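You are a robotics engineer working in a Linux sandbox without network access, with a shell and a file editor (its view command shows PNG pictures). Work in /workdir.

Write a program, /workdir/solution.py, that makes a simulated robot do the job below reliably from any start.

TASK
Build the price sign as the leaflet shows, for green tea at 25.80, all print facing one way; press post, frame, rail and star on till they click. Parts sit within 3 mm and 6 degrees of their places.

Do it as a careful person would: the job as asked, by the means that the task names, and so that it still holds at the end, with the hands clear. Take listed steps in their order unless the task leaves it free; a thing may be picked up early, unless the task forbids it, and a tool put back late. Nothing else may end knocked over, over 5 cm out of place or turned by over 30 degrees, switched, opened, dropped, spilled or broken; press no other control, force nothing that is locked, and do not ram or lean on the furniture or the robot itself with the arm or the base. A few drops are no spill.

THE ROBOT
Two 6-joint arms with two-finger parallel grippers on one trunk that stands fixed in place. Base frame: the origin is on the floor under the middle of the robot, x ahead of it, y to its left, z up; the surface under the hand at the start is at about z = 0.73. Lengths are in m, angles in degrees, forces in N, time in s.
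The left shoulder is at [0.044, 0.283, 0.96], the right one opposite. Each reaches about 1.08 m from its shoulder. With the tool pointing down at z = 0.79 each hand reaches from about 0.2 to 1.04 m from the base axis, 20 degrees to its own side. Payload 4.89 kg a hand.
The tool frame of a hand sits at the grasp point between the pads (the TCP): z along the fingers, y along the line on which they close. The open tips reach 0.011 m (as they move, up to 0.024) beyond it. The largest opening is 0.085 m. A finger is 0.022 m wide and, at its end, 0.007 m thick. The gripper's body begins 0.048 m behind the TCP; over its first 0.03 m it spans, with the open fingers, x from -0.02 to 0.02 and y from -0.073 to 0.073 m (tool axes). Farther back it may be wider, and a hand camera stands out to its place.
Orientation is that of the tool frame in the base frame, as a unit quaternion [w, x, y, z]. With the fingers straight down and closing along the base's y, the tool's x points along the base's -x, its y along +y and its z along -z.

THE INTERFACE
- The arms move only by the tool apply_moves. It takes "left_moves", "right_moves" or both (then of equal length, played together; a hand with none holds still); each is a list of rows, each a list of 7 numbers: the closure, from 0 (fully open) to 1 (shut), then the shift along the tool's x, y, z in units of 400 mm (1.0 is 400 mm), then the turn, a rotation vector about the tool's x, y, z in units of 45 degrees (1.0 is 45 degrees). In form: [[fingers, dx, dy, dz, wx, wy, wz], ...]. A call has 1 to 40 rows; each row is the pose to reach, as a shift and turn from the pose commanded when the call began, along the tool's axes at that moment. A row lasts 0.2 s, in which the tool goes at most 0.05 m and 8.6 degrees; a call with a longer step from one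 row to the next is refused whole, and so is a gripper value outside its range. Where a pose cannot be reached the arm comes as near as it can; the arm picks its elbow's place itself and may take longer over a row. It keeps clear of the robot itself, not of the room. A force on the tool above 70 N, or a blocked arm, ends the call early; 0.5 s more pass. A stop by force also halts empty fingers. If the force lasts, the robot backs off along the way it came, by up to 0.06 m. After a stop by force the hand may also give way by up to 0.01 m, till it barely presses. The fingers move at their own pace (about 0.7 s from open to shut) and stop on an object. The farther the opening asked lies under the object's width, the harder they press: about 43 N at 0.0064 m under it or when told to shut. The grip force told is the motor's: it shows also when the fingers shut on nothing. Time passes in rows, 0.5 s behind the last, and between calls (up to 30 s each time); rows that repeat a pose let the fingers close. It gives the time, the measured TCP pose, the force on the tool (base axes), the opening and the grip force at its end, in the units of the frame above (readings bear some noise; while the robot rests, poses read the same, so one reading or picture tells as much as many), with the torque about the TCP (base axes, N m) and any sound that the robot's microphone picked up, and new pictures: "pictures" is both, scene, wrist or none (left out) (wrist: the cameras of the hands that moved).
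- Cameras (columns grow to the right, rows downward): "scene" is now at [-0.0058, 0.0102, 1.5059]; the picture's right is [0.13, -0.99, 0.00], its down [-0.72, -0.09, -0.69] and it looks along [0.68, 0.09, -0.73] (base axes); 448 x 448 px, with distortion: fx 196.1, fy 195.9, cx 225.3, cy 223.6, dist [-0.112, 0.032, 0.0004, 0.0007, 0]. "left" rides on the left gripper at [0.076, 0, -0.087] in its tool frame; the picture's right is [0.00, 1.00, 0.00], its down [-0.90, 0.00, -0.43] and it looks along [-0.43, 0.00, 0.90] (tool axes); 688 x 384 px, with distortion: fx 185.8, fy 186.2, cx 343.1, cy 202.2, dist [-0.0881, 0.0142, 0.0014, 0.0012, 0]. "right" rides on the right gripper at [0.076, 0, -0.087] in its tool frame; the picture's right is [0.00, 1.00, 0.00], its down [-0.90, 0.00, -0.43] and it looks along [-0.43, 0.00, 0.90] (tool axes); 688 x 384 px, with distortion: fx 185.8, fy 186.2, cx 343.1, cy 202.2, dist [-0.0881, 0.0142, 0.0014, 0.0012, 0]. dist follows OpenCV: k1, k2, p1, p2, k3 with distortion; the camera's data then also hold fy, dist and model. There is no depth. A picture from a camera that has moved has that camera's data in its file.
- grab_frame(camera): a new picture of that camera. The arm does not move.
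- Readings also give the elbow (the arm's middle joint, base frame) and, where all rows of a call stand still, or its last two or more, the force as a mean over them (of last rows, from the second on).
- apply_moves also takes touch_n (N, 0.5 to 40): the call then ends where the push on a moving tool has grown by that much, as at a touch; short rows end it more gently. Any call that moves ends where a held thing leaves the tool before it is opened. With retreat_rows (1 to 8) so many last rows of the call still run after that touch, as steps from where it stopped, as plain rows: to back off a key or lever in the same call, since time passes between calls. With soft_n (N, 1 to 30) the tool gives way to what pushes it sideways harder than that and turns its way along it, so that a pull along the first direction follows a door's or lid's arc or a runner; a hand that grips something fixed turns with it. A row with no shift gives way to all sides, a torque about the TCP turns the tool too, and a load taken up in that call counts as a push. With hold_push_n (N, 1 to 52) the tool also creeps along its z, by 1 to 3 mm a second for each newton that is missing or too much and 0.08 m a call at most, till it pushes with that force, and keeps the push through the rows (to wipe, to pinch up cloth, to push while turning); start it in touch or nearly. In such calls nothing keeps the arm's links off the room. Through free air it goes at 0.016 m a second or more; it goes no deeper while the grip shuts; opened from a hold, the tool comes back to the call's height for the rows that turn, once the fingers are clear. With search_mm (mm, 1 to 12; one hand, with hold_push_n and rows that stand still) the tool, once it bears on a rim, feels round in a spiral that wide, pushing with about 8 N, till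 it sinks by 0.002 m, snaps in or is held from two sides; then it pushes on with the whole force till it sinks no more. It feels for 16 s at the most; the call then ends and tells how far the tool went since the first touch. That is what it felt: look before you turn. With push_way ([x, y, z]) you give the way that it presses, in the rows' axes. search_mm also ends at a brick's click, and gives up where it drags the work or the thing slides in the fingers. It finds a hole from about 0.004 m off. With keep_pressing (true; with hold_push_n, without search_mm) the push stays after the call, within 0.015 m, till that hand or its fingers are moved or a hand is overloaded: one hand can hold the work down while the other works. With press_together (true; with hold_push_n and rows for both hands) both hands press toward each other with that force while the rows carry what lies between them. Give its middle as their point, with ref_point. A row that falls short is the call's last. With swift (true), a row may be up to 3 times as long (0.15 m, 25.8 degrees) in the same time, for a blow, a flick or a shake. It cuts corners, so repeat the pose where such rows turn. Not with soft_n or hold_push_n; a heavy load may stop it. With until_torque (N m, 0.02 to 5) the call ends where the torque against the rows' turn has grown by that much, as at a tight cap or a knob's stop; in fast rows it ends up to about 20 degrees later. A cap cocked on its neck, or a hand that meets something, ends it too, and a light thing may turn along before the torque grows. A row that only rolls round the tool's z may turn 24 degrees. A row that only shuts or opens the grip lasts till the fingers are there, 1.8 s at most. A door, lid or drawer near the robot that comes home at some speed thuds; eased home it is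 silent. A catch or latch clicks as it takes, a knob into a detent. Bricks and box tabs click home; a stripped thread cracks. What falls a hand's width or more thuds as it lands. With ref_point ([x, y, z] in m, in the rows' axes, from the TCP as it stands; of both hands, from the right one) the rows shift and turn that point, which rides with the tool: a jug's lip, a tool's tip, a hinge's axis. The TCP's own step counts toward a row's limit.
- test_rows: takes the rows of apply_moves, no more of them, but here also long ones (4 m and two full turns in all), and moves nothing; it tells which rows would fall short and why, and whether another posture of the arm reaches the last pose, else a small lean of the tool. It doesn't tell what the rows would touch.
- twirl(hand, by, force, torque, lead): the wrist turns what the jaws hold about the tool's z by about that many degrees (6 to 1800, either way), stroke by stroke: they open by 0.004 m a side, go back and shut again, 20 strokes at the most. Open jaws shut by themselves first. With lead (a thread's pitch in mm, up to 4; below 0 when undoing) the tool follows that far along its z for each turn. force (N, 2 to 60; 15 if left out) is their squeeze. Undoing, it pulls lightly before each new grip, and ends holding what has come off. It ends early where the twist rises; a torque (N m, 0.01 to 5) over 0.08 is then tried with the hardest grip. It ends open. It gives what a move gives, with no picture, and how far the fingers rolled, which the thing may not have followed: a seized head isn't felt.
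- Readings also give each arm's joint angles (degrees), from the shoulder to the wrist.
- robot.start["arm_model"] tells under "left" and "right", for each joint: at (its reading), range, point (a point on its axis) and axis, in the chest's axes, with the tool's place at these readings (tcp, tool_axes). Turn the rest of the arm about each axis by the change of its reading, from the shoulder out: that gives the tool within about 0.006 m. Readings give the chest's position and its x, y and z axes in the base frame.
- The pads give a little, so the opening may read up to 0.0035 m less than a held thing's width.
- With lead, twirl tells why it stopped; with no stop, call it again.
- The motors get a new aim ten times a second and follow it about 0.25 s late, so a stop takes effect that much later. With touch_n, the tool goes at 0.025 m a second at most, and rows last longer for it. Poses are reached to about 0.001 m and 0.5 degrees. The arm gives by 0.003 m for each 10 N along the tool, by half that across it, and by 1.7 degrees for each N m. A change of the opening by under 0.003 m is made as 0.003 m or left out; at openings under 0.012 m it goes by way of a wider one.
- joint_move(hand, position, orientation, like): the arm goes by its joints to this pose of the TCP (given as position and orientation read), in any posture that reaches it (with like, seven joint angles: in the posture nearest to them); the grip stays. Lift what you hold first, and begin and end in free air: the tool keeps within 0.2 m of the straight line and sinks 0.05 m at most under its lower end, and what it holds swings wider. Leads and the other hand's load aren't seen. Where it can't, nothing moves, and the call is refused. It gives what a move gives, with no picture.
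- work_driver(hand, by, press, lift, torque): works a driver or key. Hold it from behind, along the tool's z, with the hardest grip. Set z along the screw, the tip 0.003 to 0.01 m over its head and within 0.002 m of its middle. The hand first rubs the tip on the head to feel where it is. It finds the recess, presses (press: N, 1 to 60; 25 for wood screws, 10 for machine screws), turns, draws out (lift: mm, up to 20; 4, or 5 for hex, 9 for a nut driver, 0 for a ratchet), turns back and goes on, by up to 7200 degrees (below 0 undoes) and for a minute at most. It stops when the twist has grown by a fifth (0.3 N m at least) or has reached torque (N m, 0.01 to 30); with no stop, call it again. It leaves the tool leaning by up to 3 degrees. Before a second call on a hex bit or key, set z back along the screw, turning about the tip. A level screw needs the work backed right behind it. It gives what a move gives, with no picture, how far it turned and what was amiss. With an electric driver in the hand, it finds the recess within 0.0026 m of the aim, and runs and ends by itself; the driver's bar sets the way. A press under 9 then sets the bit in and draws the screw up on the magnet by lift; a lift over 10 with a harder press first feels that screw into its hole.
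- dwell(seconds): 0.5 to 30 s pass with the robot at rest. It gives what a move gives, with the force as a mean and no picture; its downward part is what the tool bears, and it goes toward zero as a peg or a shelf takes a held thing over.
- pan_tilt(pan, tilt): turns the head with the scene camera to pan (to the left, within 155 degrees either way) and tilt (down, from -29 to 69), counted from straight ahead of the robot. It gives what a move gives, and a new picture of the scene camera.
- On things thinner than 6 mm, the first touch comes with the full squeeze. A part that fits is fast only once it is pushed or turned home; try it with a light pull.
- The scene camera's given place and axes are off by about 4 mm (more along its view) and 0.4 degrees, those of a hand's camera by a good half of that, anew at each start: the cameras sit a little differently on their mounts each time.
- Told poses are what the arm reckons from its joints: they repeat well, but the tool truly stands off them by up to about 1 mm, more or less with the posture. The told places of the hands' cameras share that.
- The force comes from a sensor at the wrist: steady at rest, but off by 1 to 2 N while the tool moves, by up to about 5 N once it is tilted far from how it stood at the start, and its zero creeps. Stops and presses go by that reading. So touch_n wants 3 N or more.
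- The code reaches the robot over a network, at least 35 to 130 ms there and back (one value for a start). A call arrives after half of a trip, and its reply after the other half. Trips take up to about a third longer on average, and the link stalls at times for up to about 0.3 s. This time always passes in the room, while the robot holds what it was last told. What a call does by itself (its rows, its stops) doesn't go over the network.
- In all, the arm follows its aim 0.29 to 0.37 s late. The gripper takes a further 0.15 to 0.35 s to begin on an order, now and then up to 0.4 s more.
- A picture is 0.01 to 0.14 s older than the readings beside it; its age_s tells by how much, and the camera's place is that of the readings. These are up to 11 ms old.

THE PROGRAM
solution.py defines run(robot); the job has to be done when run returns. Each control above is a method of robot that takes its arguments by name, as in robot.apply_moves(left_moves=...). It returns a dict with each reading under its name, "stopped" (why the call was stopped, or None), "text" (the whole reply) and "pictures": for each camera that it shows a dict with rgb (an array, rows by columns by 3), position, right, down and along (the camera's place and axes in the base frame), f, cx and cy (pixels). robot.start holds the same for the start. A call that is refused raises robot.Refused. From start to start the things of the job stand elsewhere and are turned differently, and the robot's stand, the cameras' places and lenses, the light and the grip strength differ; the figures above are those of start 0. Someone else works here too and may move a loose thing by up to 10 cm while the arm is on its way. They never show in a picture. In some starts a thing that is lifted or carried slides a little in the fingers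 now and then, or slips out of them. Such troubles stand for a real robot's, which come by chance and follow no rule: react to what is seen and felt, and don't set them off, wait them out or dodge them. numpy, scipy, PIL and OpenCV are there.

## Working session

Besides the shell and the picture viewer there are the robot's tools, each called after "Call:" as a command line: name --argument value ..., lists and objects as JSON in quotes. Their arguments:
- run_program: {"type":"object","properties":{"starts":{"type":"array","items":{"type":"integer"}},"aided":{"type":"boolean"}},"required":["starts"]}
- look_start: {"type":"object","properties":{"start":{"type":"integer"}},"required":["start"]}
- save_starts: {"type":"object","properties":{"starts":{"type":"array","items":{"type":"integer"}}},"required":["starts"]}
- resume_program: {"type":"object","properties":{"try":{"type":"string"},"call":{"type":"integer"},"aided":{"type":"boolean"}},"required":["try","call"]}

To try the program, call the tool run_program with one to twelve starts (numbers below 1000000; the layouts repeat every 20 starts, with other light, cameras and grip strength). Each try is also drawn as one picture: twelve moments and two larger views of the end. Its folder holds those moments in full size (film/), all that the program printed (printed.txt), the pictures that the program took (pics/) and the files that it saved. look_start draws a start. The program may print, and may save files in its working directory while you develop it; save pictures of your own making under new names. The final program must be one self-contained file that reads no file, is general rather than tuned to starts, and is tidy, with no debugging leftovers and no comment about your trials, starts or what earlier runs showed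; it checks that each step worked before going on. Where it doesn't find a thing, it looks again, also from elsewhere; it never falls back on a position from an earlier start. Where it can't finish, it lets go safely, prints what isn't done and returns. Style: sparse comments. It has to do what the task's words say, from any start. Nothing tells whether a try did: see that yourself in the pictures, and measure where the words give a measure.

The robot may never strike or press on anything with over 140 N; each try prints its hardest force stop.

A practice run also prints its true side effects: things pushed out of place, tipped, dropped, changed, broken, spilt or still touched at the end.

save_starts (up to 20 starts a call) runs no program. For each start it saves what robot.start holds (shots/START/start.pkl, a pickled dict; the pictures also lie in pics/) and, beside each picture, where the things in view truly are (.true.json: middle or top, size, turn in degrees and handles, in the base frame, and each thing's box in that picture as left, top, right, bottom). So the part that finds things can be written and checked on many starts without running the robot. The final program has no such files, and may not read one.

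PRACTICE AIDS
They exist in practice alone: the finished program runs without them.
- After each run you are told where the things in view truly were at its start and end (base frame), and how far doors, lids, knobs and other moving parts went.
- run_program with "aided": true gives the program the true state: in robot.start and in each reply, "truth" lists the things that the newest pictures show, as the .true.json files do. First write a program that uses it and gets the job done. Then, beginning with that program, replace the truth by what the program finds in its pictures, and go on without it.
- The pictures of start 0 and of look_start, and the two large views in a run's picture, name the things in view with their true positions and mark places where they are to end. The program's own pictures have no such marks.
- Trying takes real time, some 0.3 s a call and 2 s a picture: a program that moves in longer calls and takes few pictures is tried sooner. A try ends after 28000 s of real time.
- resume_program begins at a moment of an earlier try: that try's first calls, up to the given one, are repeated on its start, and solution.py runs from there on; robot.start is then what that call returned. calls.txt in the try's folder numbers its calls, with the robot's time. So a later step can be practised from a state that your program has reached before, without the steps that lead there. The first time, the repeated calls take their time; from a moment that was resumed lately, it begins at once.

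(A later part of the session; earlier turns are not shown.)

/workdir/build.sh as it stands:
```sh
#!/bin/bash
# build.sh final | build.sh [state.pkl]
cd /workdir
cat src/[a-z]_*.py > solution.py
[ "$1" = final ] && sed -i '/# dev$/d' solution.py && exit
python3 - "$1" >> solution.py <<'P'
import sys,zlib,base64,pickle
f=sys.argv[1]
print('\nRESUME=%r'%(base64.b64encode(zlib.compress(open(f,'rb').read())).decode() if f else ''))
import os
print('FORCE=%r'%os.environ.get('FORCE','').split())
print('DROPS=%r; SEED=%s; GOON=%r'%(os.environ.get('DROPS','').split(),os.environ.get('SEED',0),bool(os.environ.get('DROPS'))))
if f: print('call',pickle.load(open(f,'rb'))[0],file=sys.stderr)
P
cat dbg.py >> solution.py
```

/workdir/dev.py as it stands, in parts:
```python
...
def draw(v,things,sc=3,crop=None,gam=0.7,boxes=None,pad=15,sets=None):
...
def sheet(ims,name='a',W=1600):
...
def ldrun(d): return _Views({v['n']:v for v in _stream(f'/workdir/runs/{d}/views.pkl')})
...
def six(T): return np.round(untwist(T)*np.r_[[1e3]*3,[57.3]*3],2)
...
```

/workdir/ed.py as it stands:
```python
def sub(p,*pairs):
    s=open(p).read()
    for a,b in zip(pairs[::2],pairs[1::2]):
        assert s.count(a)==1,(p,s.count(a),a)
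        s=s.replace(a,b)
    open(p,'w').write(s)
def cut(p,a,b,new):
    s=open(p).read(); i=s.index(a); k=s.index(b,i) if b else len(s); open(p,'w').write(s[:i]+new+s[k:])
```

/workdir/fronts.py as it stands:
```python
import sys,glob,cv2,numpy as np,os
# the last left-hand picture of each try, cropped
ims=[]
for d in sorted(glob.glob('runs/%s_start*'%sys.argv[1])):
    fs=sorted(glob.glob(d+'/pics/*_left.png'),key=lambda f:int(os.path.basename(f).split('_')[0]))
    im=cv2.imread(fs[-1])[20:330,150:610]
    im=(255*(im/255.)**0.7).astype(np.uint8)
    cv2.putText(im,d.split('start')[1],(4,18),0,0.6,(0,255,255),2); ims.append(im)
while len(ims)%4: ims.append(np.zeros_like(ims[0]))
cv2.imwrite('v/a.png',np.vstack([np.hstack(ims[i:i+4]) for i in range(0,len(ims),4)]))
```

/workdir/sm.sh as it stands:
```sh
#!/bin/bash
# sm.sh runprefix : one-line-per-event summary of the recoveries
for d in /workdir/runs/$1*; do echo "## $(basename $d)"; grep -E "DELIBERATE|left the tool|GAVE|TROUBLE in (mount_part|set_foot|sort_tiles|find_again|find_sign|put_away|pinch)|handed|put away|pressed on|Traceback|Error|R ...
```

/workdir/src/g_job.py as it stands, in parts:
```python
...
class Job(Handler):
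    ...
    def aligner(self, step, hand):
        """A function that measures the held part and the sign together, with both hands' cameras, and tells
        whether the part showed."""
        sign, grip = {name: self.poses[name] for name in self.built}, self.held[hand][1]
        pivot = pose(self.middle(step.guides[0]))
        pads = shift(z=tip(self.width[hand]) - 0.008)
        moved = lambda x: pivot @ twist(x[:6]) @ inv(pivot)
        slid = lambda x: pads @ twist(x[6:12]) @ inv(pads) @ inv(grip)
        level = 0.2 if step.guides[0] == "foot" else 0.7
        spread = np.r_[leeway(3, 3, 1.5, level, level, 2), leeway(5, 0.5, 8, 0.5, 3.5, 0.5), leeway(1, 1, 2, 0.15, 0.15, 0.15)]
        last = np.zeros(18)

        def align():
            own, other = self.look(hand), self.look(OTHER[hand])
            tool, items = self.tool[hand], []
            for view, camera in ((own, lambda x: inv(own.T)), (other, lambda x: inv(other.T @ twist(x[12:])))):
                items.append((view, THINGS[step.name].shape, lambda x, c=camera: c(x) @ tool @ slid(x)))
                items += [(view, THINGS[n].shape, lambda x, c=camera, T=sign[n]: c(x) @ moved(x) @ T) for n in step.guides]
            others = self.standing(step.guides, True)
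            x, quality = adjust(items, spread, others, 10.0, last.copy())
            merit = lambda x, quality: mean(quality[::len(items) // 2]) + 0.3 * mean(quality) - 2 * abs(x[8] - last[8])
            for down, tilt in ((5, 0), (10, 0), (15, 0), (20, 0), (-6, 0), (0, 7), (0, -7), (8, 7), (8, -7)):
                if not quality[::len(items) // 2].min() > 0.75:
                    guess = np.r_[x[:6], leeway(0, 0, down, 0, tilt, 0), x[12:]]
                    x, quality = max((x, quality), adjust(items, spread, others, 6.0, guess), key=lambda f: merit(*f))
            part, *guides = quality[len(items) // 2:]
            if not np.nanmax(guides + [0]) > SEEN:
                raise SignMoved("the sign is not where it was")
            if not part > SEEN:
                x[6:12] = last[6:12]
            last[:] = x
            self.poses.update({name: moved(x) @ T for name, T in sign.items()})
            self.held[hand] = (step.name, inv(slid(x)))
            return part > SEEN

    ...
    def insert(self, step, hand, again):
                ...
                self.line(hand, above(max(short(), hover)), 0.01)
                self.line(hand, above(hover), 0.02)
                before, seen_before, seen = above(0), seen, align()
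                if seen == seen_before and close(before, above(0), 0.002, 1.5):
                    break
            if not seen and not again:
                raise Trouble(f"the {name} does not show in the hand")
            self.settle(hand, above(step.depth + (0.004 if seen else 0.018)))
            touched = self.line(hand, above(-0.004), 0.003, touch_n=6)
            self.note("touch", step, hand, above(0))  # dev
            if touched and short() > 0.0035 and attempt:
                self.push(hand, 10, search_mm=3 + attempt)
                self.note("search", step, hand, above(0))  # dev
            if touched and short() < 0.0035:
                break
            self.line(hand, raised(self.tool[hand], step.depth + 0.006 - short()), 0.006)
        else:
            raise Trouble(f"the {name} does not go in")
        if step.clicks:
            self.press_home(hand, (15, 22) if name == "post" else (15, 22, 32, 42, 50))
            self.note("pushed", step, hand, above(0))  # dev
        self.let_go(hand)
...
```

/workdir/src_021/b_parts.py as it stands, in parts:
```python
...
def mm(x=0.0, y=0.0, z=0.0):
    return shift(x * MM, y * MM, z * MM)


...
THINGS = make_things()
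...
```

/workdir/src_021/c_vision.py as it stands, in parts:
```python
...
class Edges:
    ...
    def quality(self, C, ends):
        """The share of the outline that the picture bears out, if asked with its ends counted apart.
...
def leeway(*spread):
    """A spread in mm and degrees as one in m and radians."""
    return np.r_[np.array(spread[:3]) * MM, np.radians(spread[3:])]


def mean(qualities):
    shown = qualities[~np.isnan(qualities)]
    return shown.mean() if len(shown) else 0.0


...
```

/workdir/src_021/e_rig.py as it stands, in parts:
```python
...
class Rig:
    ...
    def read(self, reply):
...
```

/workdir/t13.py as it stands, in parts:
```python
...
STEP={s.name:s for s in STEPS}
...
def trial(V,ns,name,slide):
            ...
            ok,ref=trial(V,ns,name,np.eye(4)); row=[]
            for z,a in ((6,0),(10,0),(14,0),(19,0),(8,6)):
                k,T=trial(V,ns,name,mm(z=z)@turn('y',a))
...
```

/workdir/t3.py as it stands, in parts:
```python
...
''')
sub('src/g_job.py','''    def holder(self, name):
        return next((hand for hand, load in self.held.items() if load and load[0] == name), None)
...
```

```bash
cd /workdir && cat > /tmp/a.py <<'E'
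import sys; sys.argv=['x','all']
exec(open('t13.py').read())
_a=adjust; log=[]
def adjust(items,*a,**k):
    x,q=_a(items,*a,**k); log.append((items,x,q)); return x,q
ims=[]
for run,ns,name,z in (('021_start43',(76,77),'yuan',10),('021_start49',(24,25),'post',10),('021_start41',(52,53),'5',14),('021_start46',(21,22),'post',6)):
    V=ldrun(run)
    for zz in (0,z):
        log.clear(); ok,T=trial(V,ns,name,mm(z=zz)); print(run,name,zz,six(T))
        for items,x,q in log: print('   ',np.round(x[6:12]*np.r_[[1e3]*3,[57.3]*3],1)[[0,2,4]],np.round(q,2))
        for n in ns:
            v=V[n]; P=v.poses[STEP[name].guides[0]]
            best=max(log,key=lambda l: mean(l[2][::len(l[0])//2])+0.3*mean(l[2])-2*abs(l[1][8]))
            ims.append(draw(v,[(s,v.T@f(best[1])) for w,s,f in best[0] if w is v and s is THINGS[name].shape],3,'auto',pad=18))
sheet(ims)
E
python3 /tmp/a.py | awk 'NR<=200' | cut -c1-90 | paste - - | cut -c1-170
```

```text
name: [trials, wrong, unseen] {}	021_start43 yuan 0 [ 95.24 -16.17  45.24   0.22   1.22   0.35]
    [ 0.3  3.2 -1.2] [0.61 0.63 0.56 0.8 ]	    [ 0.4  3.2 -1.1] [0.6  0.64 0.56 0.8 ]
    [ 0.4  3.2 -1.2] [0.62 0.64 0.56 0.8 ]	    [ 0.4  3.2 -1.2] [0.62 0.63 0.53 0.79]
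    [-0.  12.2 -1. ] [0.56 0.64 0.31 0.79]	    [ 0.3  3.2 -1.1] [0.62 0.64 0.52 0.78]
    [ 0.4  3.2 -1.1] [0.57 0.63 0.51 0.79]	    [ 0.4  3.1 -1.1] [0.61 0.63 0.56 0.8 ]
    [ 0.4  3.2 -1.2] [0.6  0.64 0.54 0.8 ]	    [ 0.3  3.2 -1.1] [0.6  0.64 0.52 0.8 ]
021_start43 yuan 10 [ 95.84 -16.19  54.76   0.24   0.53   0.38]	    [ 0.3  3.8 -0.6] [0.69 0.65 0.37 0.78]
    [ 0.3  4.  -0.5] [0.68 0.65 0.32 0.78]	    [ 0.1 12.9 -1.2] [0.61 0.65 0.58 0.8 ]
    [ 0.2 12.9 -1.2] [0.61 0.64 0.55 0.8 ]	    [ 0.3  3.8 -0.5] [0.7  0.66 0.53 0.78]
    [ 0.2  3.8 -0.4] [0.68 0.66 0.44 0.78]	    [ 0.4  3.8 -0.5] [0.7  0.65 0.36 0.78]
    [ 0.4  3.8 -0.7] [0.69 0.66 0.33 0.78]	    [ 0.4  4.  -0.7] [0.7  0.64 0.32 0.78]
    [ 0.2 12.8 -1.1] [0.63 0.64 0.56 0.79]	021_start49 post 0 [-0.53  1.03 48.64  0.02  1.21 -0.18]
    [ 0.3  0.6 -0.9] [0.59 0.9  0.61 0.86]	    [ 0.   1.1 -1. ] [0.58 0.91 0.61 0.85]
    [ 0.2  0.8 -0.9] [0.63 0.9  0.61 0.86]	    [-1.5  3.5 -1.2] [0.72 0.9  0.65 0.86]
    [-1.4  3.4 -1.2] [0.74 0.9  0.65 0.86]	    [ 0.8 -0.4 -0.8] [0.58 0.9  0.62 0.86]
    [ 0.8 -0.4 -0.8] [0.55 0.9  0.63 0.86]	    [ 0.3  0.5 -0.9] [0.61 0.9  0.63 0.86]
    [ 0.9 -0.4 -0.8] [0.55 0.9  0.64 0.87]	    [-0.2  1.3 -1. ] [0.64 0.9  0.61 0.86]
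021_start49 post 10 [-0.35  0.9  53.2   0.1   0.74 -0.2 ]	    [ 0.8  9.4 -0.8] [0.56 0.91 0.64 0.86]
    [ 0.8  9.3 -0.8] [0.59 0.91 0.64 0.86]	    [ 0.7  9.4 -0.8] [0.59 0.91 0.64 0.86]
    [ 0.7  9.7 -0.9] [0.59 0.91 0.62 0.86]	    [ 0.6  9.7 -0.9] [0.58 0.91 0.63 0.86]
    [ 3.8  4.2 -0.3] [0.53 0.9  0.07 0.85]	    [ 0.8  9.3 -0.8] [0.49 0.9  0.61 0.86]
    [ 0.8  9.2 -0.7] [0.54 0.9  0.63 0.86]	    [ 0.8  9.2 -0.7] [0.59 0.9  0.62 0.86]
    [ 0.8  9.3 -0.8] [0.55 0.9  0.64 0.86]	021_start41 5 0 [-50.27 -15.82 164.33  -0.3    0.09   0.12]
    [ 1.1  1.9 -0.3] [0.8  0.73 0.86 0.77]	021_start41 5 14 [-50.38 -15.77 167.37  -0.28   0.3    0.17]
    [ 0.8 12.6 -0.5] [0.88 0.73 0.85 0.77]	021_start46 post 0 [-4.92  0.32 54.45 -0.23  4.66  0.42]
    [ 1.  -1.4 -2.6] [0.35 0.92 0.38 0.83]	    [ 0.9 -1.4 -2.6] [0.36 0.92 0.37 0.83]
    [ 1.4 -1.  -0.4] [0.22 0.92 0.44 0.84]	    [ 1.4 -1.1 -0.3] [0.23 0.92 0.45 0.84]
    [1.2 2.8 0.9] [0.13 0.91 0.06 0.83]	    [ 1.  -2.3 -4.5] [0.45 0.92 0.36 0.82]
    [ 1.4 -0.9 -0.3] [0.23 0.92 0.44 0.83]	    [ 0.9 -1.4 -2.6] [0.35 0.92 0.39 0.83]
    [ 1.4 -0.9 -0.3] [0.24 0.91 0.45 0.83]	    [ 0.9 -1.4 -2.7] [0.35 0.91 0.37 0.83]
021_start46 post 6 [-2.44  1.04 54.06  0.16  2.74  0.4 ]	    [ 1.   4.2 -2.6] [0.35 0.92 0.39 0.83]
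    [ 0.7  4.6 -2.6] [0.37 0.92 0.38 0.83]	    [ 0.8  4.4 -2.6] [0.38 0.92 0.39 0.83]
    [ 1.5  4.9 -0.4] [0.25 0.91 0.45 0.83]	    [ 1.5  4.8 -0.4] [0.19 0.92 0.45 0.84]
    [-3.5 -0.9  1.8] [0.48 0.92 0.12 0.83]	    [ 1.6  4.7 -0.3] [0.23 0.92 0.45 0.83]
    [ 1.   4.2 -2.6] [0.36 0.92 0.4  0.83]	    [ 1.5  4.8 -0.4] [0.23 0.92 0.45 0.83]
    [ 0.9  4.3 -2.6] [0.35 0.92 0.4  0.83]	
```

View /workdir/v/a.png

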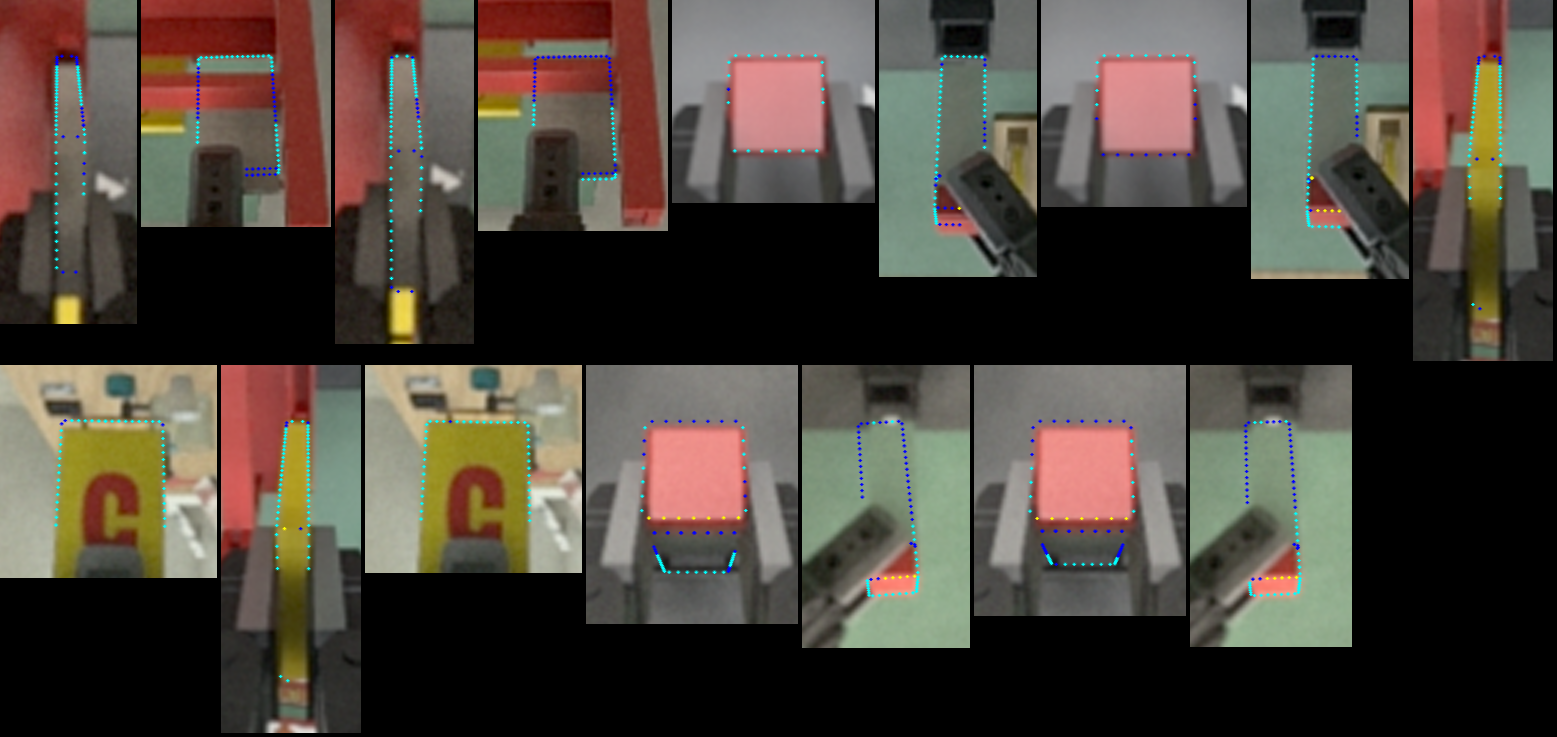

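```bash
cd /workdir && cat > /tmp/e.py <<'E'
from ed import *
sub('src/g_job.py','leeway(5, 0.5, 8, 0.5, 3.5, 0.5)','leeway(4, 0.5, 8, 0.5, 1.5, 0.5)',
'''            merit = lambda x, quality: mean(quality[::len(items) // 2]) + 0.3 * mean(quality) - 2 * abs(x[8] - last[8])
            for down, tilt in ((5, 0), (10, 0), (15, 0), (20, 0), (-6, 0), (0, 7), (0, -7), (8, 7), (8, -7)):
                if not quality[::len(items) // 2].min() > 0.75:
''','''            for down, tilt in ((5, 0), (10, 0), (15, 0), (20, 0), (-6, 0), (0, 7), (0, -7)):
                if not quality[::count].min() > 0.75:
''','''            part, *guides = quality[len(items) // 2:]
''','''            part, *guides = quality[count:]
''','''        last = np.zeros(18)
''','''        last, count = np.zeros(18), 1 + len(step.guides)
        merit = lambda x, quality: mean(quality[::count]) + 0.3 * mean(quality) - 2 * abs(x[8] - last[8])
''','above(-0.004), 0.003, touch_n=6','above(-0.01), 0.003, touch_n=6')
E
python3 /tmp/e.py; sed -i 's/(19,0),(8,6))/(19,0))/' t13.py; export OMP_NUM_THREADS=1; python3 t13.py all 021_start40 021_start41 021_start42 021_start43 021_start44 > /tmp/o1 & python3 t13.py all 021_start45 021_start46 021_start47 021_start48 021_start49 > /tmp/o2; wait; cat /tmp/o1 /tmp/o2; grep -h "^\[[0-9]*\] touch" runs/021*/log.txt | awk '{print $3, $0}' | sed -E 's/\[[0-9]+\] touch [^ ]+ off goal//; s/force.*//' | sort | awk '{printf "%s | ", $0} NR%4==0{print ""}'
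```

```text
021_start41 5 (52, 53) True  0.1   0.1   3.0   3.0 
021_start43 8 (56, 57) True  0.0   0.0   0.1  31.4?
021_start43 0 (65, 66) True  0.1   0.1   0.2  21.2 
021_start43 yuan (70, 71) True  0.0   0.1   0.1  20.7?
021_start43 yuan (76, 77) True  0.1   9.5   9.5   9.6 
021_start44 2 (60, 61) True  2.1   0.1   2.0   2.0 
name: [trials, wrong, unseen] {'post': [40, 0, 0], 'frame': [40, 0, 0], '.': [40, 0, 0], '2': [40, 2, 0], '5': [40, 2, 0], '8': [40, 0, 1], '0': [40, 1, 0], 'yuan': [40, 3, 1], 'card': [40, 0, 0], 'rail': [40, 0, 0], 'star': [40, 0, 0]}
021_start45 yuan (74, 75) True  0.1   0.0  16.4  26.7 
021_start46 post (21, 22) True  1.7   2.0   9.6? 13.2?
021_start47 post (23, 24) True  2.9   0.2   0.3   0.3 
021_start48 8 (74, 75) True  2.0   0.1   2.1   0.9 
021_start49 post (24, 25) True  4.3   4.6   4.6   4.8 
021_start49 8 (105, 106) True  0.1   3.6   3.6  22.2?
021_start49 star (144, 145) True  0.0   0.1   0.1  30.6?
name: [trials, wrong, unseen] {'post': [40, 6, 2], 'frame': [40, 0, 0], '.': [40, 0, 0], '2': [40, 0, 0], '5': [40, 0, 0], '8': [40, 3, 1], '0': [40, 0, 0], 'yuan': [40, 2, 0], 'card': [40, 0, 0], 'rail': [40, 0, 0], 'star': [40, 0, 1]}
.  [ 0.14 -0.6   0.07]  | .  [ 0.16  0.09 -0.2 ]  | .  [ 0.24 -0.15 -1.05]  | .  [ 0.49 -0.33 -0.45]  | 
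.  [ 0.57 -0.12 -0.03]  | .  [ 0.61  0.35 -0.5 ]  | .  [-0.1   0.09 -0.02]  | .  [-0.13  0.4  -0.98]  | 
.  [-0.21 -0.31 -0.67]  | .  [-0.25  0.27 -0.21]  | 0  [ 0.03  0.39 -0.35]  | 0  [ 0.08  0.35 -0.77]  | 
0  [ 0.12 -0.02 -1.4 ]  | 0  [ 0.17  0.05 -0.99]  | 0  [ 0.88  0.16 -0.75]  | 0  [-0.19  0.35 -0.82]  | 
0  [-0.3   0.17 -0.01]  | 0  [-0.35  0.37 -0.38]  | 0  [-0.55 -0.1  -0.08]  | 0  [0.15 0.21 0.06]  | 
2  [ 0.05  0.05 -0.08]  | 2  [ 0.05  0.46 -0.65]  | 2  [ 0.2  -0.31 -1.68]  | 2  [ 0.24 -0.03 -0.61]  | 
2  [ 0.27 -0.39 -0.55]  | 2  [ 0.3   0.22 -0.4 ]  | 2  [-0.07  0.48 -0.66]  | 2  [-0.16  0.   -0.21]  | 
2  [-0.36 -0.07 -0.76]  | 2  [0.09 0.74 0.33]  | 2  [0.28 0.18 5.34]  | 5  [ 0.26  0.26 -0.84]  | 
5  [ 0.35 -0.09 -0.99]  | 5  [-0.    0.33 -0.11]  | 5  [-0.08  0.15 -0.53]  | 5  [-0.13  0.01 -0.59]  | 
5  [-0.15  0.23  0.02]  | 5  [-0.24  0.18 -0.11]  | 5  [-0.26  0.35 -0.54]  | 5  [-0.3  -0.52 -0.01]  | 
5  [0.36 0.48 0.31]  | 8  [ 0.11  0.05 -1.04]  | 8  [ 0.11 -0.46 -1.09]  | 8  [ 0.31  0.06 -0.39]  | 
8  [ 0.36  0.5  -0.29]  | 8  [ 0.71 -0.48 -1.01]  | 8  [-0.18  0.09 -1.63]  | 8  [-0.23  0.1  -0.49]  | 
8  [-0.33 -0.38 -0.75]  | 8  [-0.38  0.13 -0.64]  | 8  [-0.66  0.43  0.23]  | card  [ 0.    0.14 50.91]  | 
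card  [ 0.17 -0.27  0.53]  | card  [ 0.39 -0.25 -0.33]  | card  [-0.09  0.12 -0.76]  | card  [-0.22  0.22 -1.14]  | 
card  [-0.28 -0.04 -0.06]  | card  [-0.36 -0.16 50.59]  | card  [-0.39  0.3  -0.87]  | card  [-0.47 -0.47  0.27]  | 
card  [-0.53  0.19 -0.66]  | card  [0.11 0.07 0.66]  | card  [0.26 0.19 0.07]  | frame  [ 0.07 -0.46  1.71]  | 
frame  [ 0.1  -0.22  2.25]  | frame  [ 0.1  -0.27  8.11]  | frame  [ 0.25 -0.2   2.28]  | frame  [ 0.31 -0.11  2.16]  | 
frame  [-0.27 -0.13  1.75]  | frame  [-0.27 -0.46  3.31]  | frame  [-0.32  0.02  2.85]  | frame  [-0.35  0.43  2.14]  | 
frame  [-0.5  -0.08  2.1 ]  | frame  [-0.52  0.15  1.88]  | post  [ 0.   -0.28  0.99]  | post  [ 0.11 -0.62  0.32]  | 
post  [ 0.71 -0.05  0.42]  | post  [-0.18  0.22  1.04]  | post  [-0.2   0.45  1.8 ]  | post  [-0.25  0.03  0.78]  | 
post  [0.18 0.   0.62]  | post  [0.18 0.4  0.22]  | post  [0.21 0.18 1.  ]  | post  [0.84 0.03 0.86]  | 
rail  [-0.02  0.21  3.1 ]  | rail  [-0.03  1.35  0.53]  | rail  [-0.08  0.22  0.68]  | rail  [-0.08  0.58  2.32]  | 
rail  [-0.11  0.05  2.6 ]  | rail  [-0.31  0.63  1.27]  | rail  [0.06 0.27 1.92]  | rail  [0.07 0.44 0.59]  | 
rail  [0.18 0.94 1.86]  | rail  [0.48 0.16 2.91]  | star  [ 0.24 -0.02  0.91]  | star  [ 0.25 -0.5   0.52]  | 
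star  [-0.24  0.12  1.66]  | star  [-0.29  0.26  0.3 ]  | star  [-0.41  0.43  0.35]  | star  [-0.42  0.16  0.63]  | 
star  [-0.48 -0.1   0.66]  | star  [0.07 0.26 0.63]  | star  [0.14 0.33 0.96]  | star  [0.4  0.44 2.04]  | 
yuan  [ 0.18  0.47 -0.39]  | yuan  [ 0.2   0.22 -0.62]  | yuan  [ 0.21 -0.03 15.17]  | yuan  [ 0.26  0.29 15.34]  | 
yuan  [ 0.59 -0.19 -0.35]  | yuan  [ 0.61  0.11 -0.55]  | yuan  [-0.08 -0.1  -1.16]  | yuan  [-0.13  0.32 -0.41]  | 
yuan  [-0.16 -0.03 -1.12]  | yuan  [-0.18  0.15 15.08]  | yuan  [-0.37  0.15 -0.12]  | yuan  [-0.38 -0.4   0.64]  | 
yuan  [0.07 0.31 0.16]  | 
```

```bash
cd /workdir && sed -i 's/short() > 0.0035/short() > 0.004/; s/short() < 0.0035/short() < 0.004/' src/g_job.py && ./build.sh && python3 -c "import ast;ast.parse(open('solution.py').read())"
```

```text
(no output)
```

Call:
run_program --starts '[50,51,52,53,54,55,56,57,58,59]'

```text
start 50: the program ran to its end; ended at 553 s after 347 calls; force stops 0; side effects: none; picture: runs/022_start50/film.png
truly, at the start (base frame, m): sign foot middle [0.662, 0.047, 0.746], turned -68.0 degrees; figure eight tile middle [0.562, -0.135, 0.768], turned -94.0 degrees; point tile middle [0.554, -0.243, 0.768], turned -94.0 degrees; figure two tile middle [0.55, -0.297, 0.768], turned -94.0 degrees; figure zero tile middle [0.616, -0.16, 0.79], turned -94.0 degrees; white currency tile middle [0.612, -0.218, 0.79], turned -94.0 degrees; figure five tile middle [0.603, -0.334, 0.79], turned -94.0 degrees; green tea card middle [0.641, 0.342, 0.766], turned -96.0 degrees; sign post middle [0.712, -0.382, 0.74], turned 161.0 degrees; sign frame middle [0.743, 0.323, 0.813], turned -88.0 degrees; top rail middle [0.519, 0.298, 0.743], turned -94.0 degrees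; orange star middle [0.742, -0.278, 0.772], turned -77.0 degrees; figure nine tile middle [0.608, -0.276, 0.79], turned -94.0 degrees; figure six tile middle [0.546, -0.351, 0.768], turned -94.0 degrees; post rack middle [0.734, -0.244, 0.742], turned -77.0 degrees; tile rack middle [0.582, -0.245, 0.752], turned -94.0 degrees
truly, at the end (base frame, m): sign foot middle [0.451, 0.031, 0.746], turned -180.0 degrees; figure eight tile middle [0.44, 0.047, 0.856], turned -179.0 degrees; point tile middle [0.471, 0.047, 0.856], turned -180.0 degrees; figure two tile middle [0.544, 0.048, 0.856], turned -179.0 degrees; figure zero tile middle [0.397, 0.047, 0.856], turned -179.0 degrees; white currency tile middle [0.355, 0.046, 0.856], turned -179.0 degrees; figure five tile middle [0.502, 0.048, 0.856], turned -179.0 degrees; green tea card middle [0.451, 0.017, 0.918], turned -180.0 degrees; sign post middle [0.451, 0.031, 0.779], turned 180.0 degrees; sign frame middle [0.451, 0.031, 0.874], turned -179.0 degrees; top rail middle [0.451, 0.017, 0.953], turned -179.0 degrees; orange star middle [0.451, 0.017, 0.987], turned -179.0 degrees; figure six tile middle [0.542, -0.35, 0.768], turned -95.0 degrees; peach tea card middle [0.592, 0.347, 0.766], turned -96.0 degrees; figure nine tile middle [0.605, -0.276, 0.79], turned -95.0 degrees; figure three tile middle [0.556, -0.189, 0.768], turned -95.0 degrees

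start 51: the program ran to its end; ended at 858 s after 455 calls; force stops 0; side effects: none; picture: runs/022_start51/film.png
truly, at the start (base frame, m): sign foot middle [0.552, 0.017, 0.746], turned 148.0 degrees; figure eight tile middle [0.613, -0.163, 0.768], turned -89.0 degrees; point tile middle [0.616, -0.271, 0.768], turned -89.0 degrees; figure two tile middle [0.617, -0.325, 0.768], turned -89.0 degrees; figure zero tile middle [0.67, -0.182, 0.79], turned -89.0 degrees; white currency tile middle [0.671, -0.24, 0.79], turned -89.0 degrees; figure five tile middle [0.674, -0.356, 0.79], turned -89.0 degrees; green tea card middle [0.633, 0.303, 0.766], turned -95.0 degrees; sign post middle [0.813, -0.275, 0.74], turned -65.0 degrees; sign frame middle [0.723, 0.309, 0.813], turned -88.0 degrees; top rail middle [0.524, 0.294, 0.743], turned -86.0 degrees; orange star middle [0.745, -0.25, 0.772], turned -90.0 degrees; figure nine tile middle [0.673, -0.298, 0.79], turned -89.0 degrees; frame rest middle [0.723, 0.309, 0.747], turned -88.0 degrees; figure three tile middle [0.614, -0.217, 0.768], turned -89.0 degrees; peach tea card middle [0.583, 0.307, 0.766], turned -95.0 degrees
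truly, at the end (base frame, m): sign foot middle [0.451, 0.01, 0.746], turned -180.0 degrees; figure eight tile middle [0.439, 0.026, 0.856], turned -180.0 degrees; point tile middle [0.471, 0.026, 0.856], turned -179.0 degrees; figure two tile middle [0.544, 0.027, 0.856], turned -179.0 degrees; figure zero tile middle [0.396, 0.025, 0.856], turned -180.0 degrees; white currency tile middle [0.355, 0.025, 0.856], turned -179.0 degrees; figure five tile middle [0.501, 0.026, 0.856], turned -179.0 degrees; green tea card middle [0.451, -0.005, 0.918], turned -180.0 degrees; sign post middle [0.451, 0.01, 0.779], turned 0.0 degrees; sign frame middle [0.451, 0.01, 0.874], turned -179.0 degrees; top rail middle [0.451, -0.004, 0.953], turned 1.0 degrees; orange star middle [0.451, -0.004, 0.987], turned -179.0 degrees; peach tea card middle [0.585, 0.315, 0.766], turned -96.0 degrees; figure six tile middle [0.617, -0.378, 0.768], turned -89.0 degrees; figure nine tile middle [0.671, -0.298, 0.79], turned -89.0 degrees; card rack middle [0.609, 0.309, 0.742], turned -96.0 degrees

start 52: the program ran to its end; ended at 565 s after 347 calls; force stops 0; side effects: none; picture: runs/022_start52/film.png
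truly, at the start (base frame, m): sign foot middle [0.657, -0.044, 0.746], turned 100.0 degrees; figure eight tile middle [0.534, -0.218, 0.768], turned -84.0 degrees; point tile middle [0.545, -0.325, 0.768], turned -84.0 degrees; figure two tile middle [0.55, -0.379, 0.768], turned -84.0 degrees; figure zero tile middle [0.592, -0.233, 0.79], turned -84.0 degrees; white currency tile middle [0.598, -0.291, 0.79], turned -84.0 degrees; figure five tile middle [0.609, -0.406, 0.79], turned -84.0 degrees; green tea card middle [0.582, 0.295, 0.766], turned -90.0 degrees; sign post middle [0.543, 0.059, 0.74], turned 109.0 degrees; sign frame middle [0.764, 0.303, 0.803], turned 9.0 degrees; top rail middle [0.473, 0.178, 0.743], turned -85.0 degrees; orange star middle [0.695, -0.309, 0.772], turned -93.0 degrees; figure nine tile middle [0.603, -0.349, 0.79], turned -84.0 degrees; figure six tile middle [0.555, -0.433, 0.768], turned -84.0 degrees; tile rack middle [0.573, -0.323, 0.752], turned -84.0 degrees; figure three tile middle [0.539, -0.272, 0.768], turned -84.0 degrees
truly, at the end (base frame, m): sign foot middle [0.381, -0.069, 0.746], turned -180.0 degrees; figure eight tile middle [0.369, -0.053, 0.856], turned -179.0 degrees; point tile middle [0.401, -0.053, 0.856], turned -179.0 degrees; figure two tile middle [0.474, -0.052, 0.856], turned -179.0 degrees; figure zero tile middle [0.327, -0.054, 0.856], turned -179.0 degrees; white currency tile middle [0.285, -0.054, 0.856], turned -179.0 degrees; figure five tile middle [0.432, -0.052, 0.856], turned -179.0 degrees; green tea card middle [0.381, -0.083, 0.918], turned -179.0 degrees; sign post middle [0.381, -0.069, 0.779], turned 0.0 degrees; sign frame middle [0.381, -0.069, 0.874], turned -179.0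 degrees; top rail middle [0.381, -0.083, 0.953], turned 1.0 degrees; orange star middle [0.381, -0.083, 0.987], turned -179.0 degrees; figure six tile middle [0.554, -0.433, 0.768], turned -84.0 degrees; peach tea card middle [0.532, 0.295, 0.766], turned -90.0 degrees; figure nine tile middle [0.601, -0.349, 0.79], turned -84.0 degrees; figure three tile middle [0.537, -0.272, 0.768], turned -84.0 degrees

start 53: the program ran to its end; ended at 801 s after 477 calls; force stops 0; side effects: none; picture: runs/022_start53/film.png
truly, at the start (base frame, m): sign foot middle [0.779, 0.028, 0.746], turned -179.0 degrees; figure eight tile middle [0.638, -0.184, 0.768], turned -76.0 degrees; point tile middle [0.664, -0.289, 0.768], turned -76.0 degrees; figure two tile middle [0.677, -0.341, 0.768], turned -76.0 degrees; figure zero tile middle [0.697, -0.191, 0.79], turned -76.0 degrees; white currency tile middle [0.711, -0.247, 0.79], turned -76.0 degrees; figure five tile middle [0.739, -0.36, 0.79], turned -76.0 degrees; green tea card middle [0.743, 0.282, 0.766], turned -85.0 degrees; sign post middle [0.628, -0.05, 0.74], turned 70.0 degrees; sign frame middle [0.848, 0.291, 0.813], turned -98.0 degrees; top rail middle [0.625, 0.248, 0.743], turned -84.0 degrees; orange star middle [0.839, -0.335, 0.772], turned -89.0 degrees; figure nine tile middle [0.725, -0.303, 0.79], turned -76.0 degrees; figure three tile middle [0.651, -0.236, 0.768], turned -76.0 degrees; figure six tile middle [0.69, -0.393, 0.768], turned -76.0 degrees; tile rack middle [0.691, -0.282, 0.752], turned -76.0 degrees
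truly, at the end (base frame, m): sign foot middle [0.47, 0.05, 0.746], turned 180.0 degrees; figure eight tile middle [0.459, 0.066, 0.856], turned -180.0 degrees; point tile middle [0.491, 0.066, 0.856], turned 180.0 degrees; figure two tile middle [0.564, 0.066, 0.856], turned 180.0 degrees; figure zero tile middle [0.416, 0.066, 0.856], turned -180.0 degrees; white currency tile middle [0.375, 0.066, 0.856], turned 180.0 degrees; figure five tile middle [0.521, 0.066, 0.856], turned 180.0 degrees; green tea card middle [0.471, 0.036, 0.918], turned -180.0 degrees; sign post middle [0.47, 0.05, 0.779], turned 0.0 degrees; sign frame middle [0.47, 0.05, 0.874], turned 180.0 degrees; top rail middle [0.47, 0.036, 0.953], turned 0.0 degrees; orange star middle [0.47, 0.036, 0.987], turned -180.0 degrees; figure six tile middle [0.689, -0.393, 0.768], turned -76.0 degrees; figure three tile middle [0.651, -0.236, 0.768], turned -76.0 degrees; figure nine tile middle [0.725, -0.303, 0.79], turned -76.0 degrees; peach tea card middle [0.694, 0.277, 0.766], turned -85.0 degrees

start 54: the program ran to its end; ended at 581 s after 360 calls; force stops 0; side effects: none; picture: runs/022_start54/film.png
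truly, at the start (base frame, m): sign foot middle [0.637, 0.04, 0.746], turned 14.0 degrees; figure eight tile middle [0.657, -0.132, 0.768], turned -113.0 degrees; point tile middle [0.614, -0.231, 0.768], turned -113.0 degrees; figure two tile middle [0.593, -0.281, 0.768], turned -113.0 degrees; figure zero tile middle [0.7, -0.173, 0.79], turned -113.0 degrees; white currency tile middle [0.677, -0.227, 0.79], turned -113.0 degrees; figure five tile middle [0.631, -0.333, 0.79], turned -113.0 degrees; green tea card middle [0.678, 0.325, 0.766], turned -91.0 degrees; sign post middle [0.849, -0.041, 0.74], turned -99.0 degrees; sign frame middle [0.769, 0.343, 0.813], turned -87.0 degrees; top rail middle [0.569, 0.37, 0.743], turned -89.0 degrees; orange star middle [0.795, -0.2, 0.772], turned -90.0 degrees; figure nine tile middle [0.654, -0.28, 0.79], turned -113.0 degrees; figure six tile middle [0.571, -0.33, 0.768], turned -113.0 degrees; figure three tile middle [0.635, -0.181, 0.768], turned -113.0 degrees; tile rack middle [0.64, -0.242, 0.752], turned -113.0 degrees
truly, at the end (base frame, m): sign foot middle [0.447, 0.02, 0.746], turned -180.0 degrees; figure eight tile middle [0.436, 0.036, 0.856], turned -179.0 degrees; point tile middle [0.467, 0.036, 0.856], turned -180.0 degrees; figure two tile middle [0.541, 0.036, 0.856], turned -180.0 degrees; figure zero tile middle [0.393, 0.035, 0.856], turned -180.0 degrees; white currency tile middle [0.352, 0.035, 0.856], turned -180.0 degrees; figure five tile middle [0.498, 0.036, 0.856], turned -179.0 degrees; green tea card middle [0.447, 0.006, 0.918], turned -180.0 degrees; sign post middle [0.447, 0.02, 0.779], turned 0.0 degrees; sign frame middle [0.447, 0.02, 0.874], turned -180.0 degrees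; top rail middle [0.447, 0.006, 0.953], turned -180.0 degrees; orange star middle [0.447, 0.006, 0.987], turned -180.0 degrees; figure six tile middle [0.569, -0.329, 0.768], turned -113.0 degrees; peach tea card middle [0.629, 0.325, 0.766], turned -91.0 degrees; figure nine tile middle [0.652, -0.279, 0.79], turned -113.0 degrees; card rack middle [0.654, 0.325, 0.742], turned -91.0 degrees

start 55: the program ran to its end; ended at 604 s after 362 calls; force stops 0; side effects: none; picture: runs/022_start55/film.png
truly, at the start (base frame, m): sign foot middle [0.738, 0.117, 0.746], turned -119.0 degrees; figure eight tile middle [0.69, -0.072, 0.768], turned -85.0 degrees; point tile middle [0.7, -0.18, 0.768], turned -85.0 degrees; figure two tile middle [0.705, -0.233, 0.768], turned -85.0 degrees; figure zero tile middle [0.747, -0.088, 0.79], turned -85.0 degrees; white currency tile middle [0.753, -0.146, 0.79], turned -85.0 degrees; figure five tile middle [0.764, -0.261, 0.79], turned -85.0 degrees; green tea card middle [0.758, 0.365, 0.766], turned -84.0 degrees; sign post middle [0.672, 0.205, 0.74], turned -169.0 degrees; sign frame middle [0.927, 0.429, 0.803], turned -163.0 degrees; top rail middle [0.618, 0.392, 0.743], turned -82.0 degrees; orange star middle [0.857, -0.163, 0.772], turned -87.0 degrees; figure three tile middle [0.695, -0.126, 0.768], turned -85.0 degrees; figure nine tile middle [0.758, -0.203, 0.79], turned -85.0 degrees; figure six tile middle [0.71, -0.287, 0.768], turned -85.0 degrees; tile rack middle [0.728, -0.177, 0.752], turned -85.0 degrees
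truly, at the end (base frame, m): sign foot middle [0.46, 0.024, 0.746], turned 180.0 degrees; figure eight tile middle [0.45, 0.04, 0.856], turned 180.0 degrees; point tile middle [0.481, 0.041, 0.856], turned -180.0 degrees; figure two tile middle [0.554, 0.041, 0.856], turned 180.0 degrees; figure zero tile middle [0.406, 0.04, 0.856], turned -180.0 degrees; white currency tile middle [0.365, 0.04, 0.856], turned -179.0 degrees; figure five tile middle [0.512, 0.04, 0.856], turned -180.0 degrees; green tea card middle [0.461, 0.01, 0.918], turned -180.0 degrees; sign post middle [0.46, 0.024, 0.779], turned -1.0 degrees; sign frame middle [0.46, 0.024, 0.874], turned -180.0 degrees; top rail middle [0.46, 0.01, 0.953], turned -180.0 degrees; orange star middle [0.46, 0.01, 0.987], turned 180.0 degrees; peach tea card middle [0.708, 0.36, 0.766], turned -84.0 degrees

start 56: the program ran to its end; ended at 612 s after 382 calls; force stops 0; side effects: none; picture: runs/022_start56/film.png
truly, at the start (base frame, m): sign foot middle [0.577, 0.039, 0.746], turned -122.0 degrees; figure eight tile middle [0.524, -0.202, 0.768], turned -81.0 degrees; point tile middle [0.541, -0.309, 0.768], turned -81.0 degrees; figure two tile middle [0.55, -0.362, 0.768], turned -81.0 degrees; figure zero tile middle [0.583, -0.214, 0.79], turned -81.0 degrees; white currency tile middle [0.592, -0.271, 0.79], turned -81.0 degrees; figure five tile middle [0.61, -0.386, 0.79], turned -81.0 degrees; green tea card middle [0.591, 0.32, 0.766], turned -89.0 degrees; sign post middle [0.751, -0.233, 0.74], turned 79.0 degrees; sign frame middle [0.681, 0.3, 0.813], turned -97.0 degrees; top rail middle [0.476, 0.331, 0.743], turned -94.0 degrees; orange star middle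 [0.695, -0.25, 0.772], turned -90.0 degrees; figure nine tile middle [0.601, -0.329, 0.79], turned -81.0 degrees; figure six tile middle [0.558, -0.415, 0.768], turned -81.0 degrees; tile rack middle [0.569, -0.304, 0.752], turned -81.0 degrees; figure three tile middle [0.533, -0.255, 0.768], turned -81.0 degrees
truly, at the end (base frame, m): sign foot middle [0.45, 0.019, 0.746], turned -180.0 degrees; figure eight tile middle [0.439, 0.034, 0.856], turned -180.0 degrees; point tile middle [0.47, 0.034, 0.856], turned -180.0 degrees; figure two tile middle [0.544, 0.035, 0.856], turned -180.0 degrees; figure zero tile middle [0.396, 0.034, 0.856], turned -180.0 degrees; white currency tile middle [0.354, 0.034, 0.856], turned -180.0 degrees; figure five tile middle [0.501, 0.035, 0.856], turned -180.0 degrees; green tea card middle [0.45, 0.004, 0.918], turned -180.0 degrees; sign post middle [0.45, 0.019, 0.779], turned 0.0 degrees; sign frame middle [0.45, 0.018, 0.874], turned -180.0 degrees; top rail middle [0.45, 0.004, 0.953], turned -180.0 degrees; orange star middle [0.45, 0.004, 0.987], turned 180.0 degrees; figure six tile middle [0.558, -0.416, 0.768], turned -81.0 degrees; peach tea card middle [0.541, 0.319, 0.766], turned -89.0 degrees; figure nine tile middle [0.6, -0.329, 0.79], turned -81.0 degrees; figure three tile middle [0.532, -0.256, 0.768], turned -81.0 degrees

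start 57: the program ran to its end; ended at 807 s after 461 calls; force stops 0; side effects: none; picture: runs/022_start57/film.png
truly, at the start (base frame, m): sign foot middle [0.646, -0.043, 0.746], turned 31.0 degrees; figure eight tile middle [0.666, -0.238, 0.768], turned -86.0 degrees; point tile middle [0.673, -0.345, 0.768], turned -86.0 degrees; figure two tile middle [0.676, -0.399, 0.768], turned -86.0 degrees; figure zero tile middle [0.724, -0.255, 0.79], turned -86.0 degrees; white currency tile middle [0.727, -0.313, 0.79], turned -86.0 degrees; figure five tile middle [0.734, -0.429, 0.79], turned -86.0 degrees; green tea card middle [0.754, 0.263, 0.766], turned -85.0 degrees; sign post middle [0.848, -0.386, 0.74], turned 141.0 degrees; sign frame middle [0.828, -0.003, 0.803], turned 100.0 degrees; top rail middle [0.628, 0.23, 0.743], turned -92.0 degrees; orange star middle [0.853, -0.286, 0.772], turned -86.0 degrees; figure six tile middle [0.68, -0.453, 0.768], turned -86.0 degrees; peach tea card middle [0.704, 0.258, 0.766], turned -85.0 degrees; figure nine tile middle [0.731, -0.371, 0.79], turned -86.0 degrees; figure three tile middle [0.67, -0.291, 0.768], turned -86.0 degrees
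truly, at the end (base frame, m): sign foot middle [0.471, -0.053, 0.746], turned 180.0 degrees; figure eight tile middle [0.46, -0.037, 0.856], turned 180.0 degrees; point tile middle [0.491, -0.037, 0.856], turned -180.0 degrees; figure two tile middle [0.565, -0.037, 0.856], turned 180.0 degrees; figure zero tile middle [0.416, -0.037, 0.856], turned -179.0 degrees; white currency tile middle [0.376, -0.038, 0.856], turned -180.0 degrees; figure five tile middle [0.522, -0.037, 0.856], turned 180.0 degrees; green tea card middle [0.471, -0.068, 0.918], turned -180.0 degrees; sign post middle [0.471, -0.053, 0.779], turned -1.0 degrees; sign frame middle [0.471, -0.053, 0.874], turned -180.0 degrees; top rail middle [0.471, -0.067, 0.953], turned 0.0 degrees; orange star middle [0.471, -0.067, 0.987], turned 180.0 degrees; figure six tile middle [0.68, -0.453, 0.768], turned -86.0 degrees; figure three tile middle [0.669, -0.292, 0.768], turned -86.0 degrees; figure nine tile middle [0.73, -0.371, 0.79], turned -86.0 degrees

start 58: the program ran to its end; ended at 693 s after 396 calls; force stops 0; side effects: none; picture: runs/022_start58/film.png
truly, at the start (base frame, m): sign foot middle [0.711, 0.01, 0.746], turned 58.0 degrees; figure eight tile middle [0.612, -0.166, 0.768], turned -89.0 degrees; point tile middle [0.614, -0.274, 0.768], turned -89.0 degrees; figure two tile middle [0.615, -0.328, 0.768], turned -89.0 degrees; figure zero tile middle [0.668, -0.186, 0.79], turned -89.0 degrees; white currency tile middle [0.67, -0.244, 0.79], turned -89.0 degrees; figure five tile middle [0.672, -0.36, 0.79], turned -89.0 degrees; green tea card middle [0.7, 0.31, 0.766], turned -84.0 degrees; sign post middle [0.76, -0.233, 0.75], turned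 -171.0 degrees; sign frame middle [0.793, 0.263, 0.813], turned -93.0 degrees; top rail middle [0.578, 0.221, 0.743], turned -94.0 degrees; orange star middle [0.792, -0.254, 0.772], turned -95.0 degrees; figure nine tile middle [0.671, -0.302, 0.79], turned -89.0 degrees; figure six tile middle [0.617, -0.382, 0.768], turned -89.0 degrees; tile rack middle [0.642, -0.274, 0.752], turned -89.0 degrees; figure three tile middle [0.613, -0.22, 0.768], turned -89.0 degrees
truly, at the end (base frame, m): sign foot middle [0.421, -0.038, 0.746], turned -180.0 degrees; figure eight tile middle [0.41, -0.022, 0.856], turned -180.0 degrees; point tile middle [0.44, -0.022, 0.856], turned -180.0 degrees; figure two tile middle [0.514, -0.021, 0.856], turned -179.0 degrees; figure zero tile middle [0.366, -0.022, 0.856], turned -179.0 degrees; white currency tile middle [0.325, -0.023, 0.856], turned -179.0 degrees; figure five tile middle [0.471, -0.021, 0.856], turned -179.0 degrees; green tea card middle [0.421, -0.052, 0.918], turned -180.0 degrees; sign post middle [0.421, -0.038, 0.779], turned 0.0 degrees; sign frame middle [0.421, -0.038, 0.874], turned -180.0 degrees; top rail middle [0.421, -0.052, 0.953], turned 0.0 degrees; orange star middle [0.421, -0.052, 0.987], turned -179.0 degrees; figure six tile middle [0.615, -0.382, 0.768], turned -89.0 degrees; figure nine tile middle [0.669, -0.302, 0.79], turned -89.0 degrees; peach tea card middle [0.65, 0.305, 0.766], turned -84.0 degrees; figure three tile middle [0.611, -0.221, 0.768], turned -89.0 degrees

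start 59: the program ran to its end; ended at 569 s after 349 calls; force stops 0; side effects: none; picture: runs/022_start59/film.png
truly, at the start (base frame, m): sign foot middle [0.593, 0.038, 0.746], turned -150.0 degrees; figure eight tile middle [0.522, -0.146, 0.768], turned -84.0 degrees; point tile middle [0.532, -0.253, 0.768], turned -84.0 degrees; figure two tile middle [0.538, -0.307, 0.768], turned -84.0 degrees; figure zero tile middle [0.58, -0.161, 0.79], turned -84.0 degrees; white currency tile middle [0.585, -0.219, 0.79], turned -84.0 degrees; figure five tile middle [0.597, -0.334, 0.79], turned -84.0 degrees; green tea card middle [0.596, 0.328, 0.766], turned -86.0 degrees; sign post middle [0.465, -0.109, 0.74], turned -10.0 degrees; sign frame middle [0.773, 0.298, 0.803], turned 5.0 degrees; top rail middle [0.468, 0.305, 0.743], turned -78.0 degrees; orange star middle [0.686, -0.265, 0.772], turned -86.0 degrees; figure nine tile middle [0.591, -0.277, 0.79], turned -84.0 degrees; figure six tile middle [0.543, -0.361, 0.768], turned -84.0 degrees; peach tea card middle [0.546, 0.325, 0.766], turned -86.0 degrees; card rack middle [0.571, 0.327, 0.742], turned -86.0 degrees
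truly, at the end (base frame, m): sign foot middle [0.451, 0.039, 0.746], turned -180.0 degrees; figure eight tile middle [0.44, 0.055, 0.856], turned -180.0 degrees; point tile middle [0.471, 0.055, 0.856], turned -180.0 degrees; figure two tile middle [0.545, 0.055, 0.856], turned -180.0 degrees; figure zero tile middle [0.397, 0.055, 0.856], turned -180.0 degrees; white currency tile middle [0.355, 0.054, 0.856], turned -180.0 degrees; figure five tile middle [0.501, 0.055, 0.856], turned -179.0 degrees; green tea card middle [0.452, 0.025, 0.918], turned -180.0 degrees; sign post middle [0.451, 0.039, 0.779], turned 0.0 degrees; sign frame middle [0.451, 0.039, 0.874], turned -180.0 degrees; top rail middle [0.451, 0.025, 0.953], turned 0.0 degrees; orange star middle [0.451, 0.025, 0.987], turned -180.0 degrees; figure six tile middle [0.543, -0.361, 0.768], turned -84.0 degrees; peach tea card middle [0.546, 0.325, 0.766], turned -86.0 degrees; figure nine tile middle [0.591, -0.277, 0.79], turned -84.0 degrees; card rack middle [0.571, 0.327, 0.742], turned -86.0 degrees
```

```bash
cd /workdir; rm -rf src_022; cp -r src src_022; ./sm.sh 022; for d in runs/022*; do echo $d $(cat $d/printed.txt); done; grep -h "^\[[0-9]*\] touch" runs/022*/log.txt | sed -E 's/force.*//; s/[][]/ /g' | awk '$8>3.2||$8<-2.5' ; python3 fronts.py 022
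```

```text
## 022_start50

## 022_start51
[79] ho;[163] SLIP;[199] ho;[333] SLIP;[376] ho;

## 022_start52

## 022_start53
[85] pressed on top post True;[126] SLIP;[164] ho;[182] the . does not show in the hand;[247] SLIP;[288] ho;

## 022_start54
[79] ho;

## 022_start55
[79] ho;

## 022_start56
[22] the foot is not where it was;[99] ho;

## 022_start57
[59] the post is not where it was;[80] SLIP;[116] ho;[174] SLIP;[216] ho;[230] ho;

## 022_start58
[62] the post is not where it was;[95] ho;[108] ho;[131] pressed on top post True;

## 022_start59

runs/022_start50
runs/022_start51
runs/022_start52
runs/022_start53
runs/022_start54
runs/022_start55
runs/022_start56
runs/022_start57
runs/022_start58
runs/022_start59
 417  touch rail off goal   0.17 -1.05  3.43  
 310  touch rail off goal  0.23 0.38 3.51  
 327  touch 8 off goal  -0.03 -0.    4.96  
```

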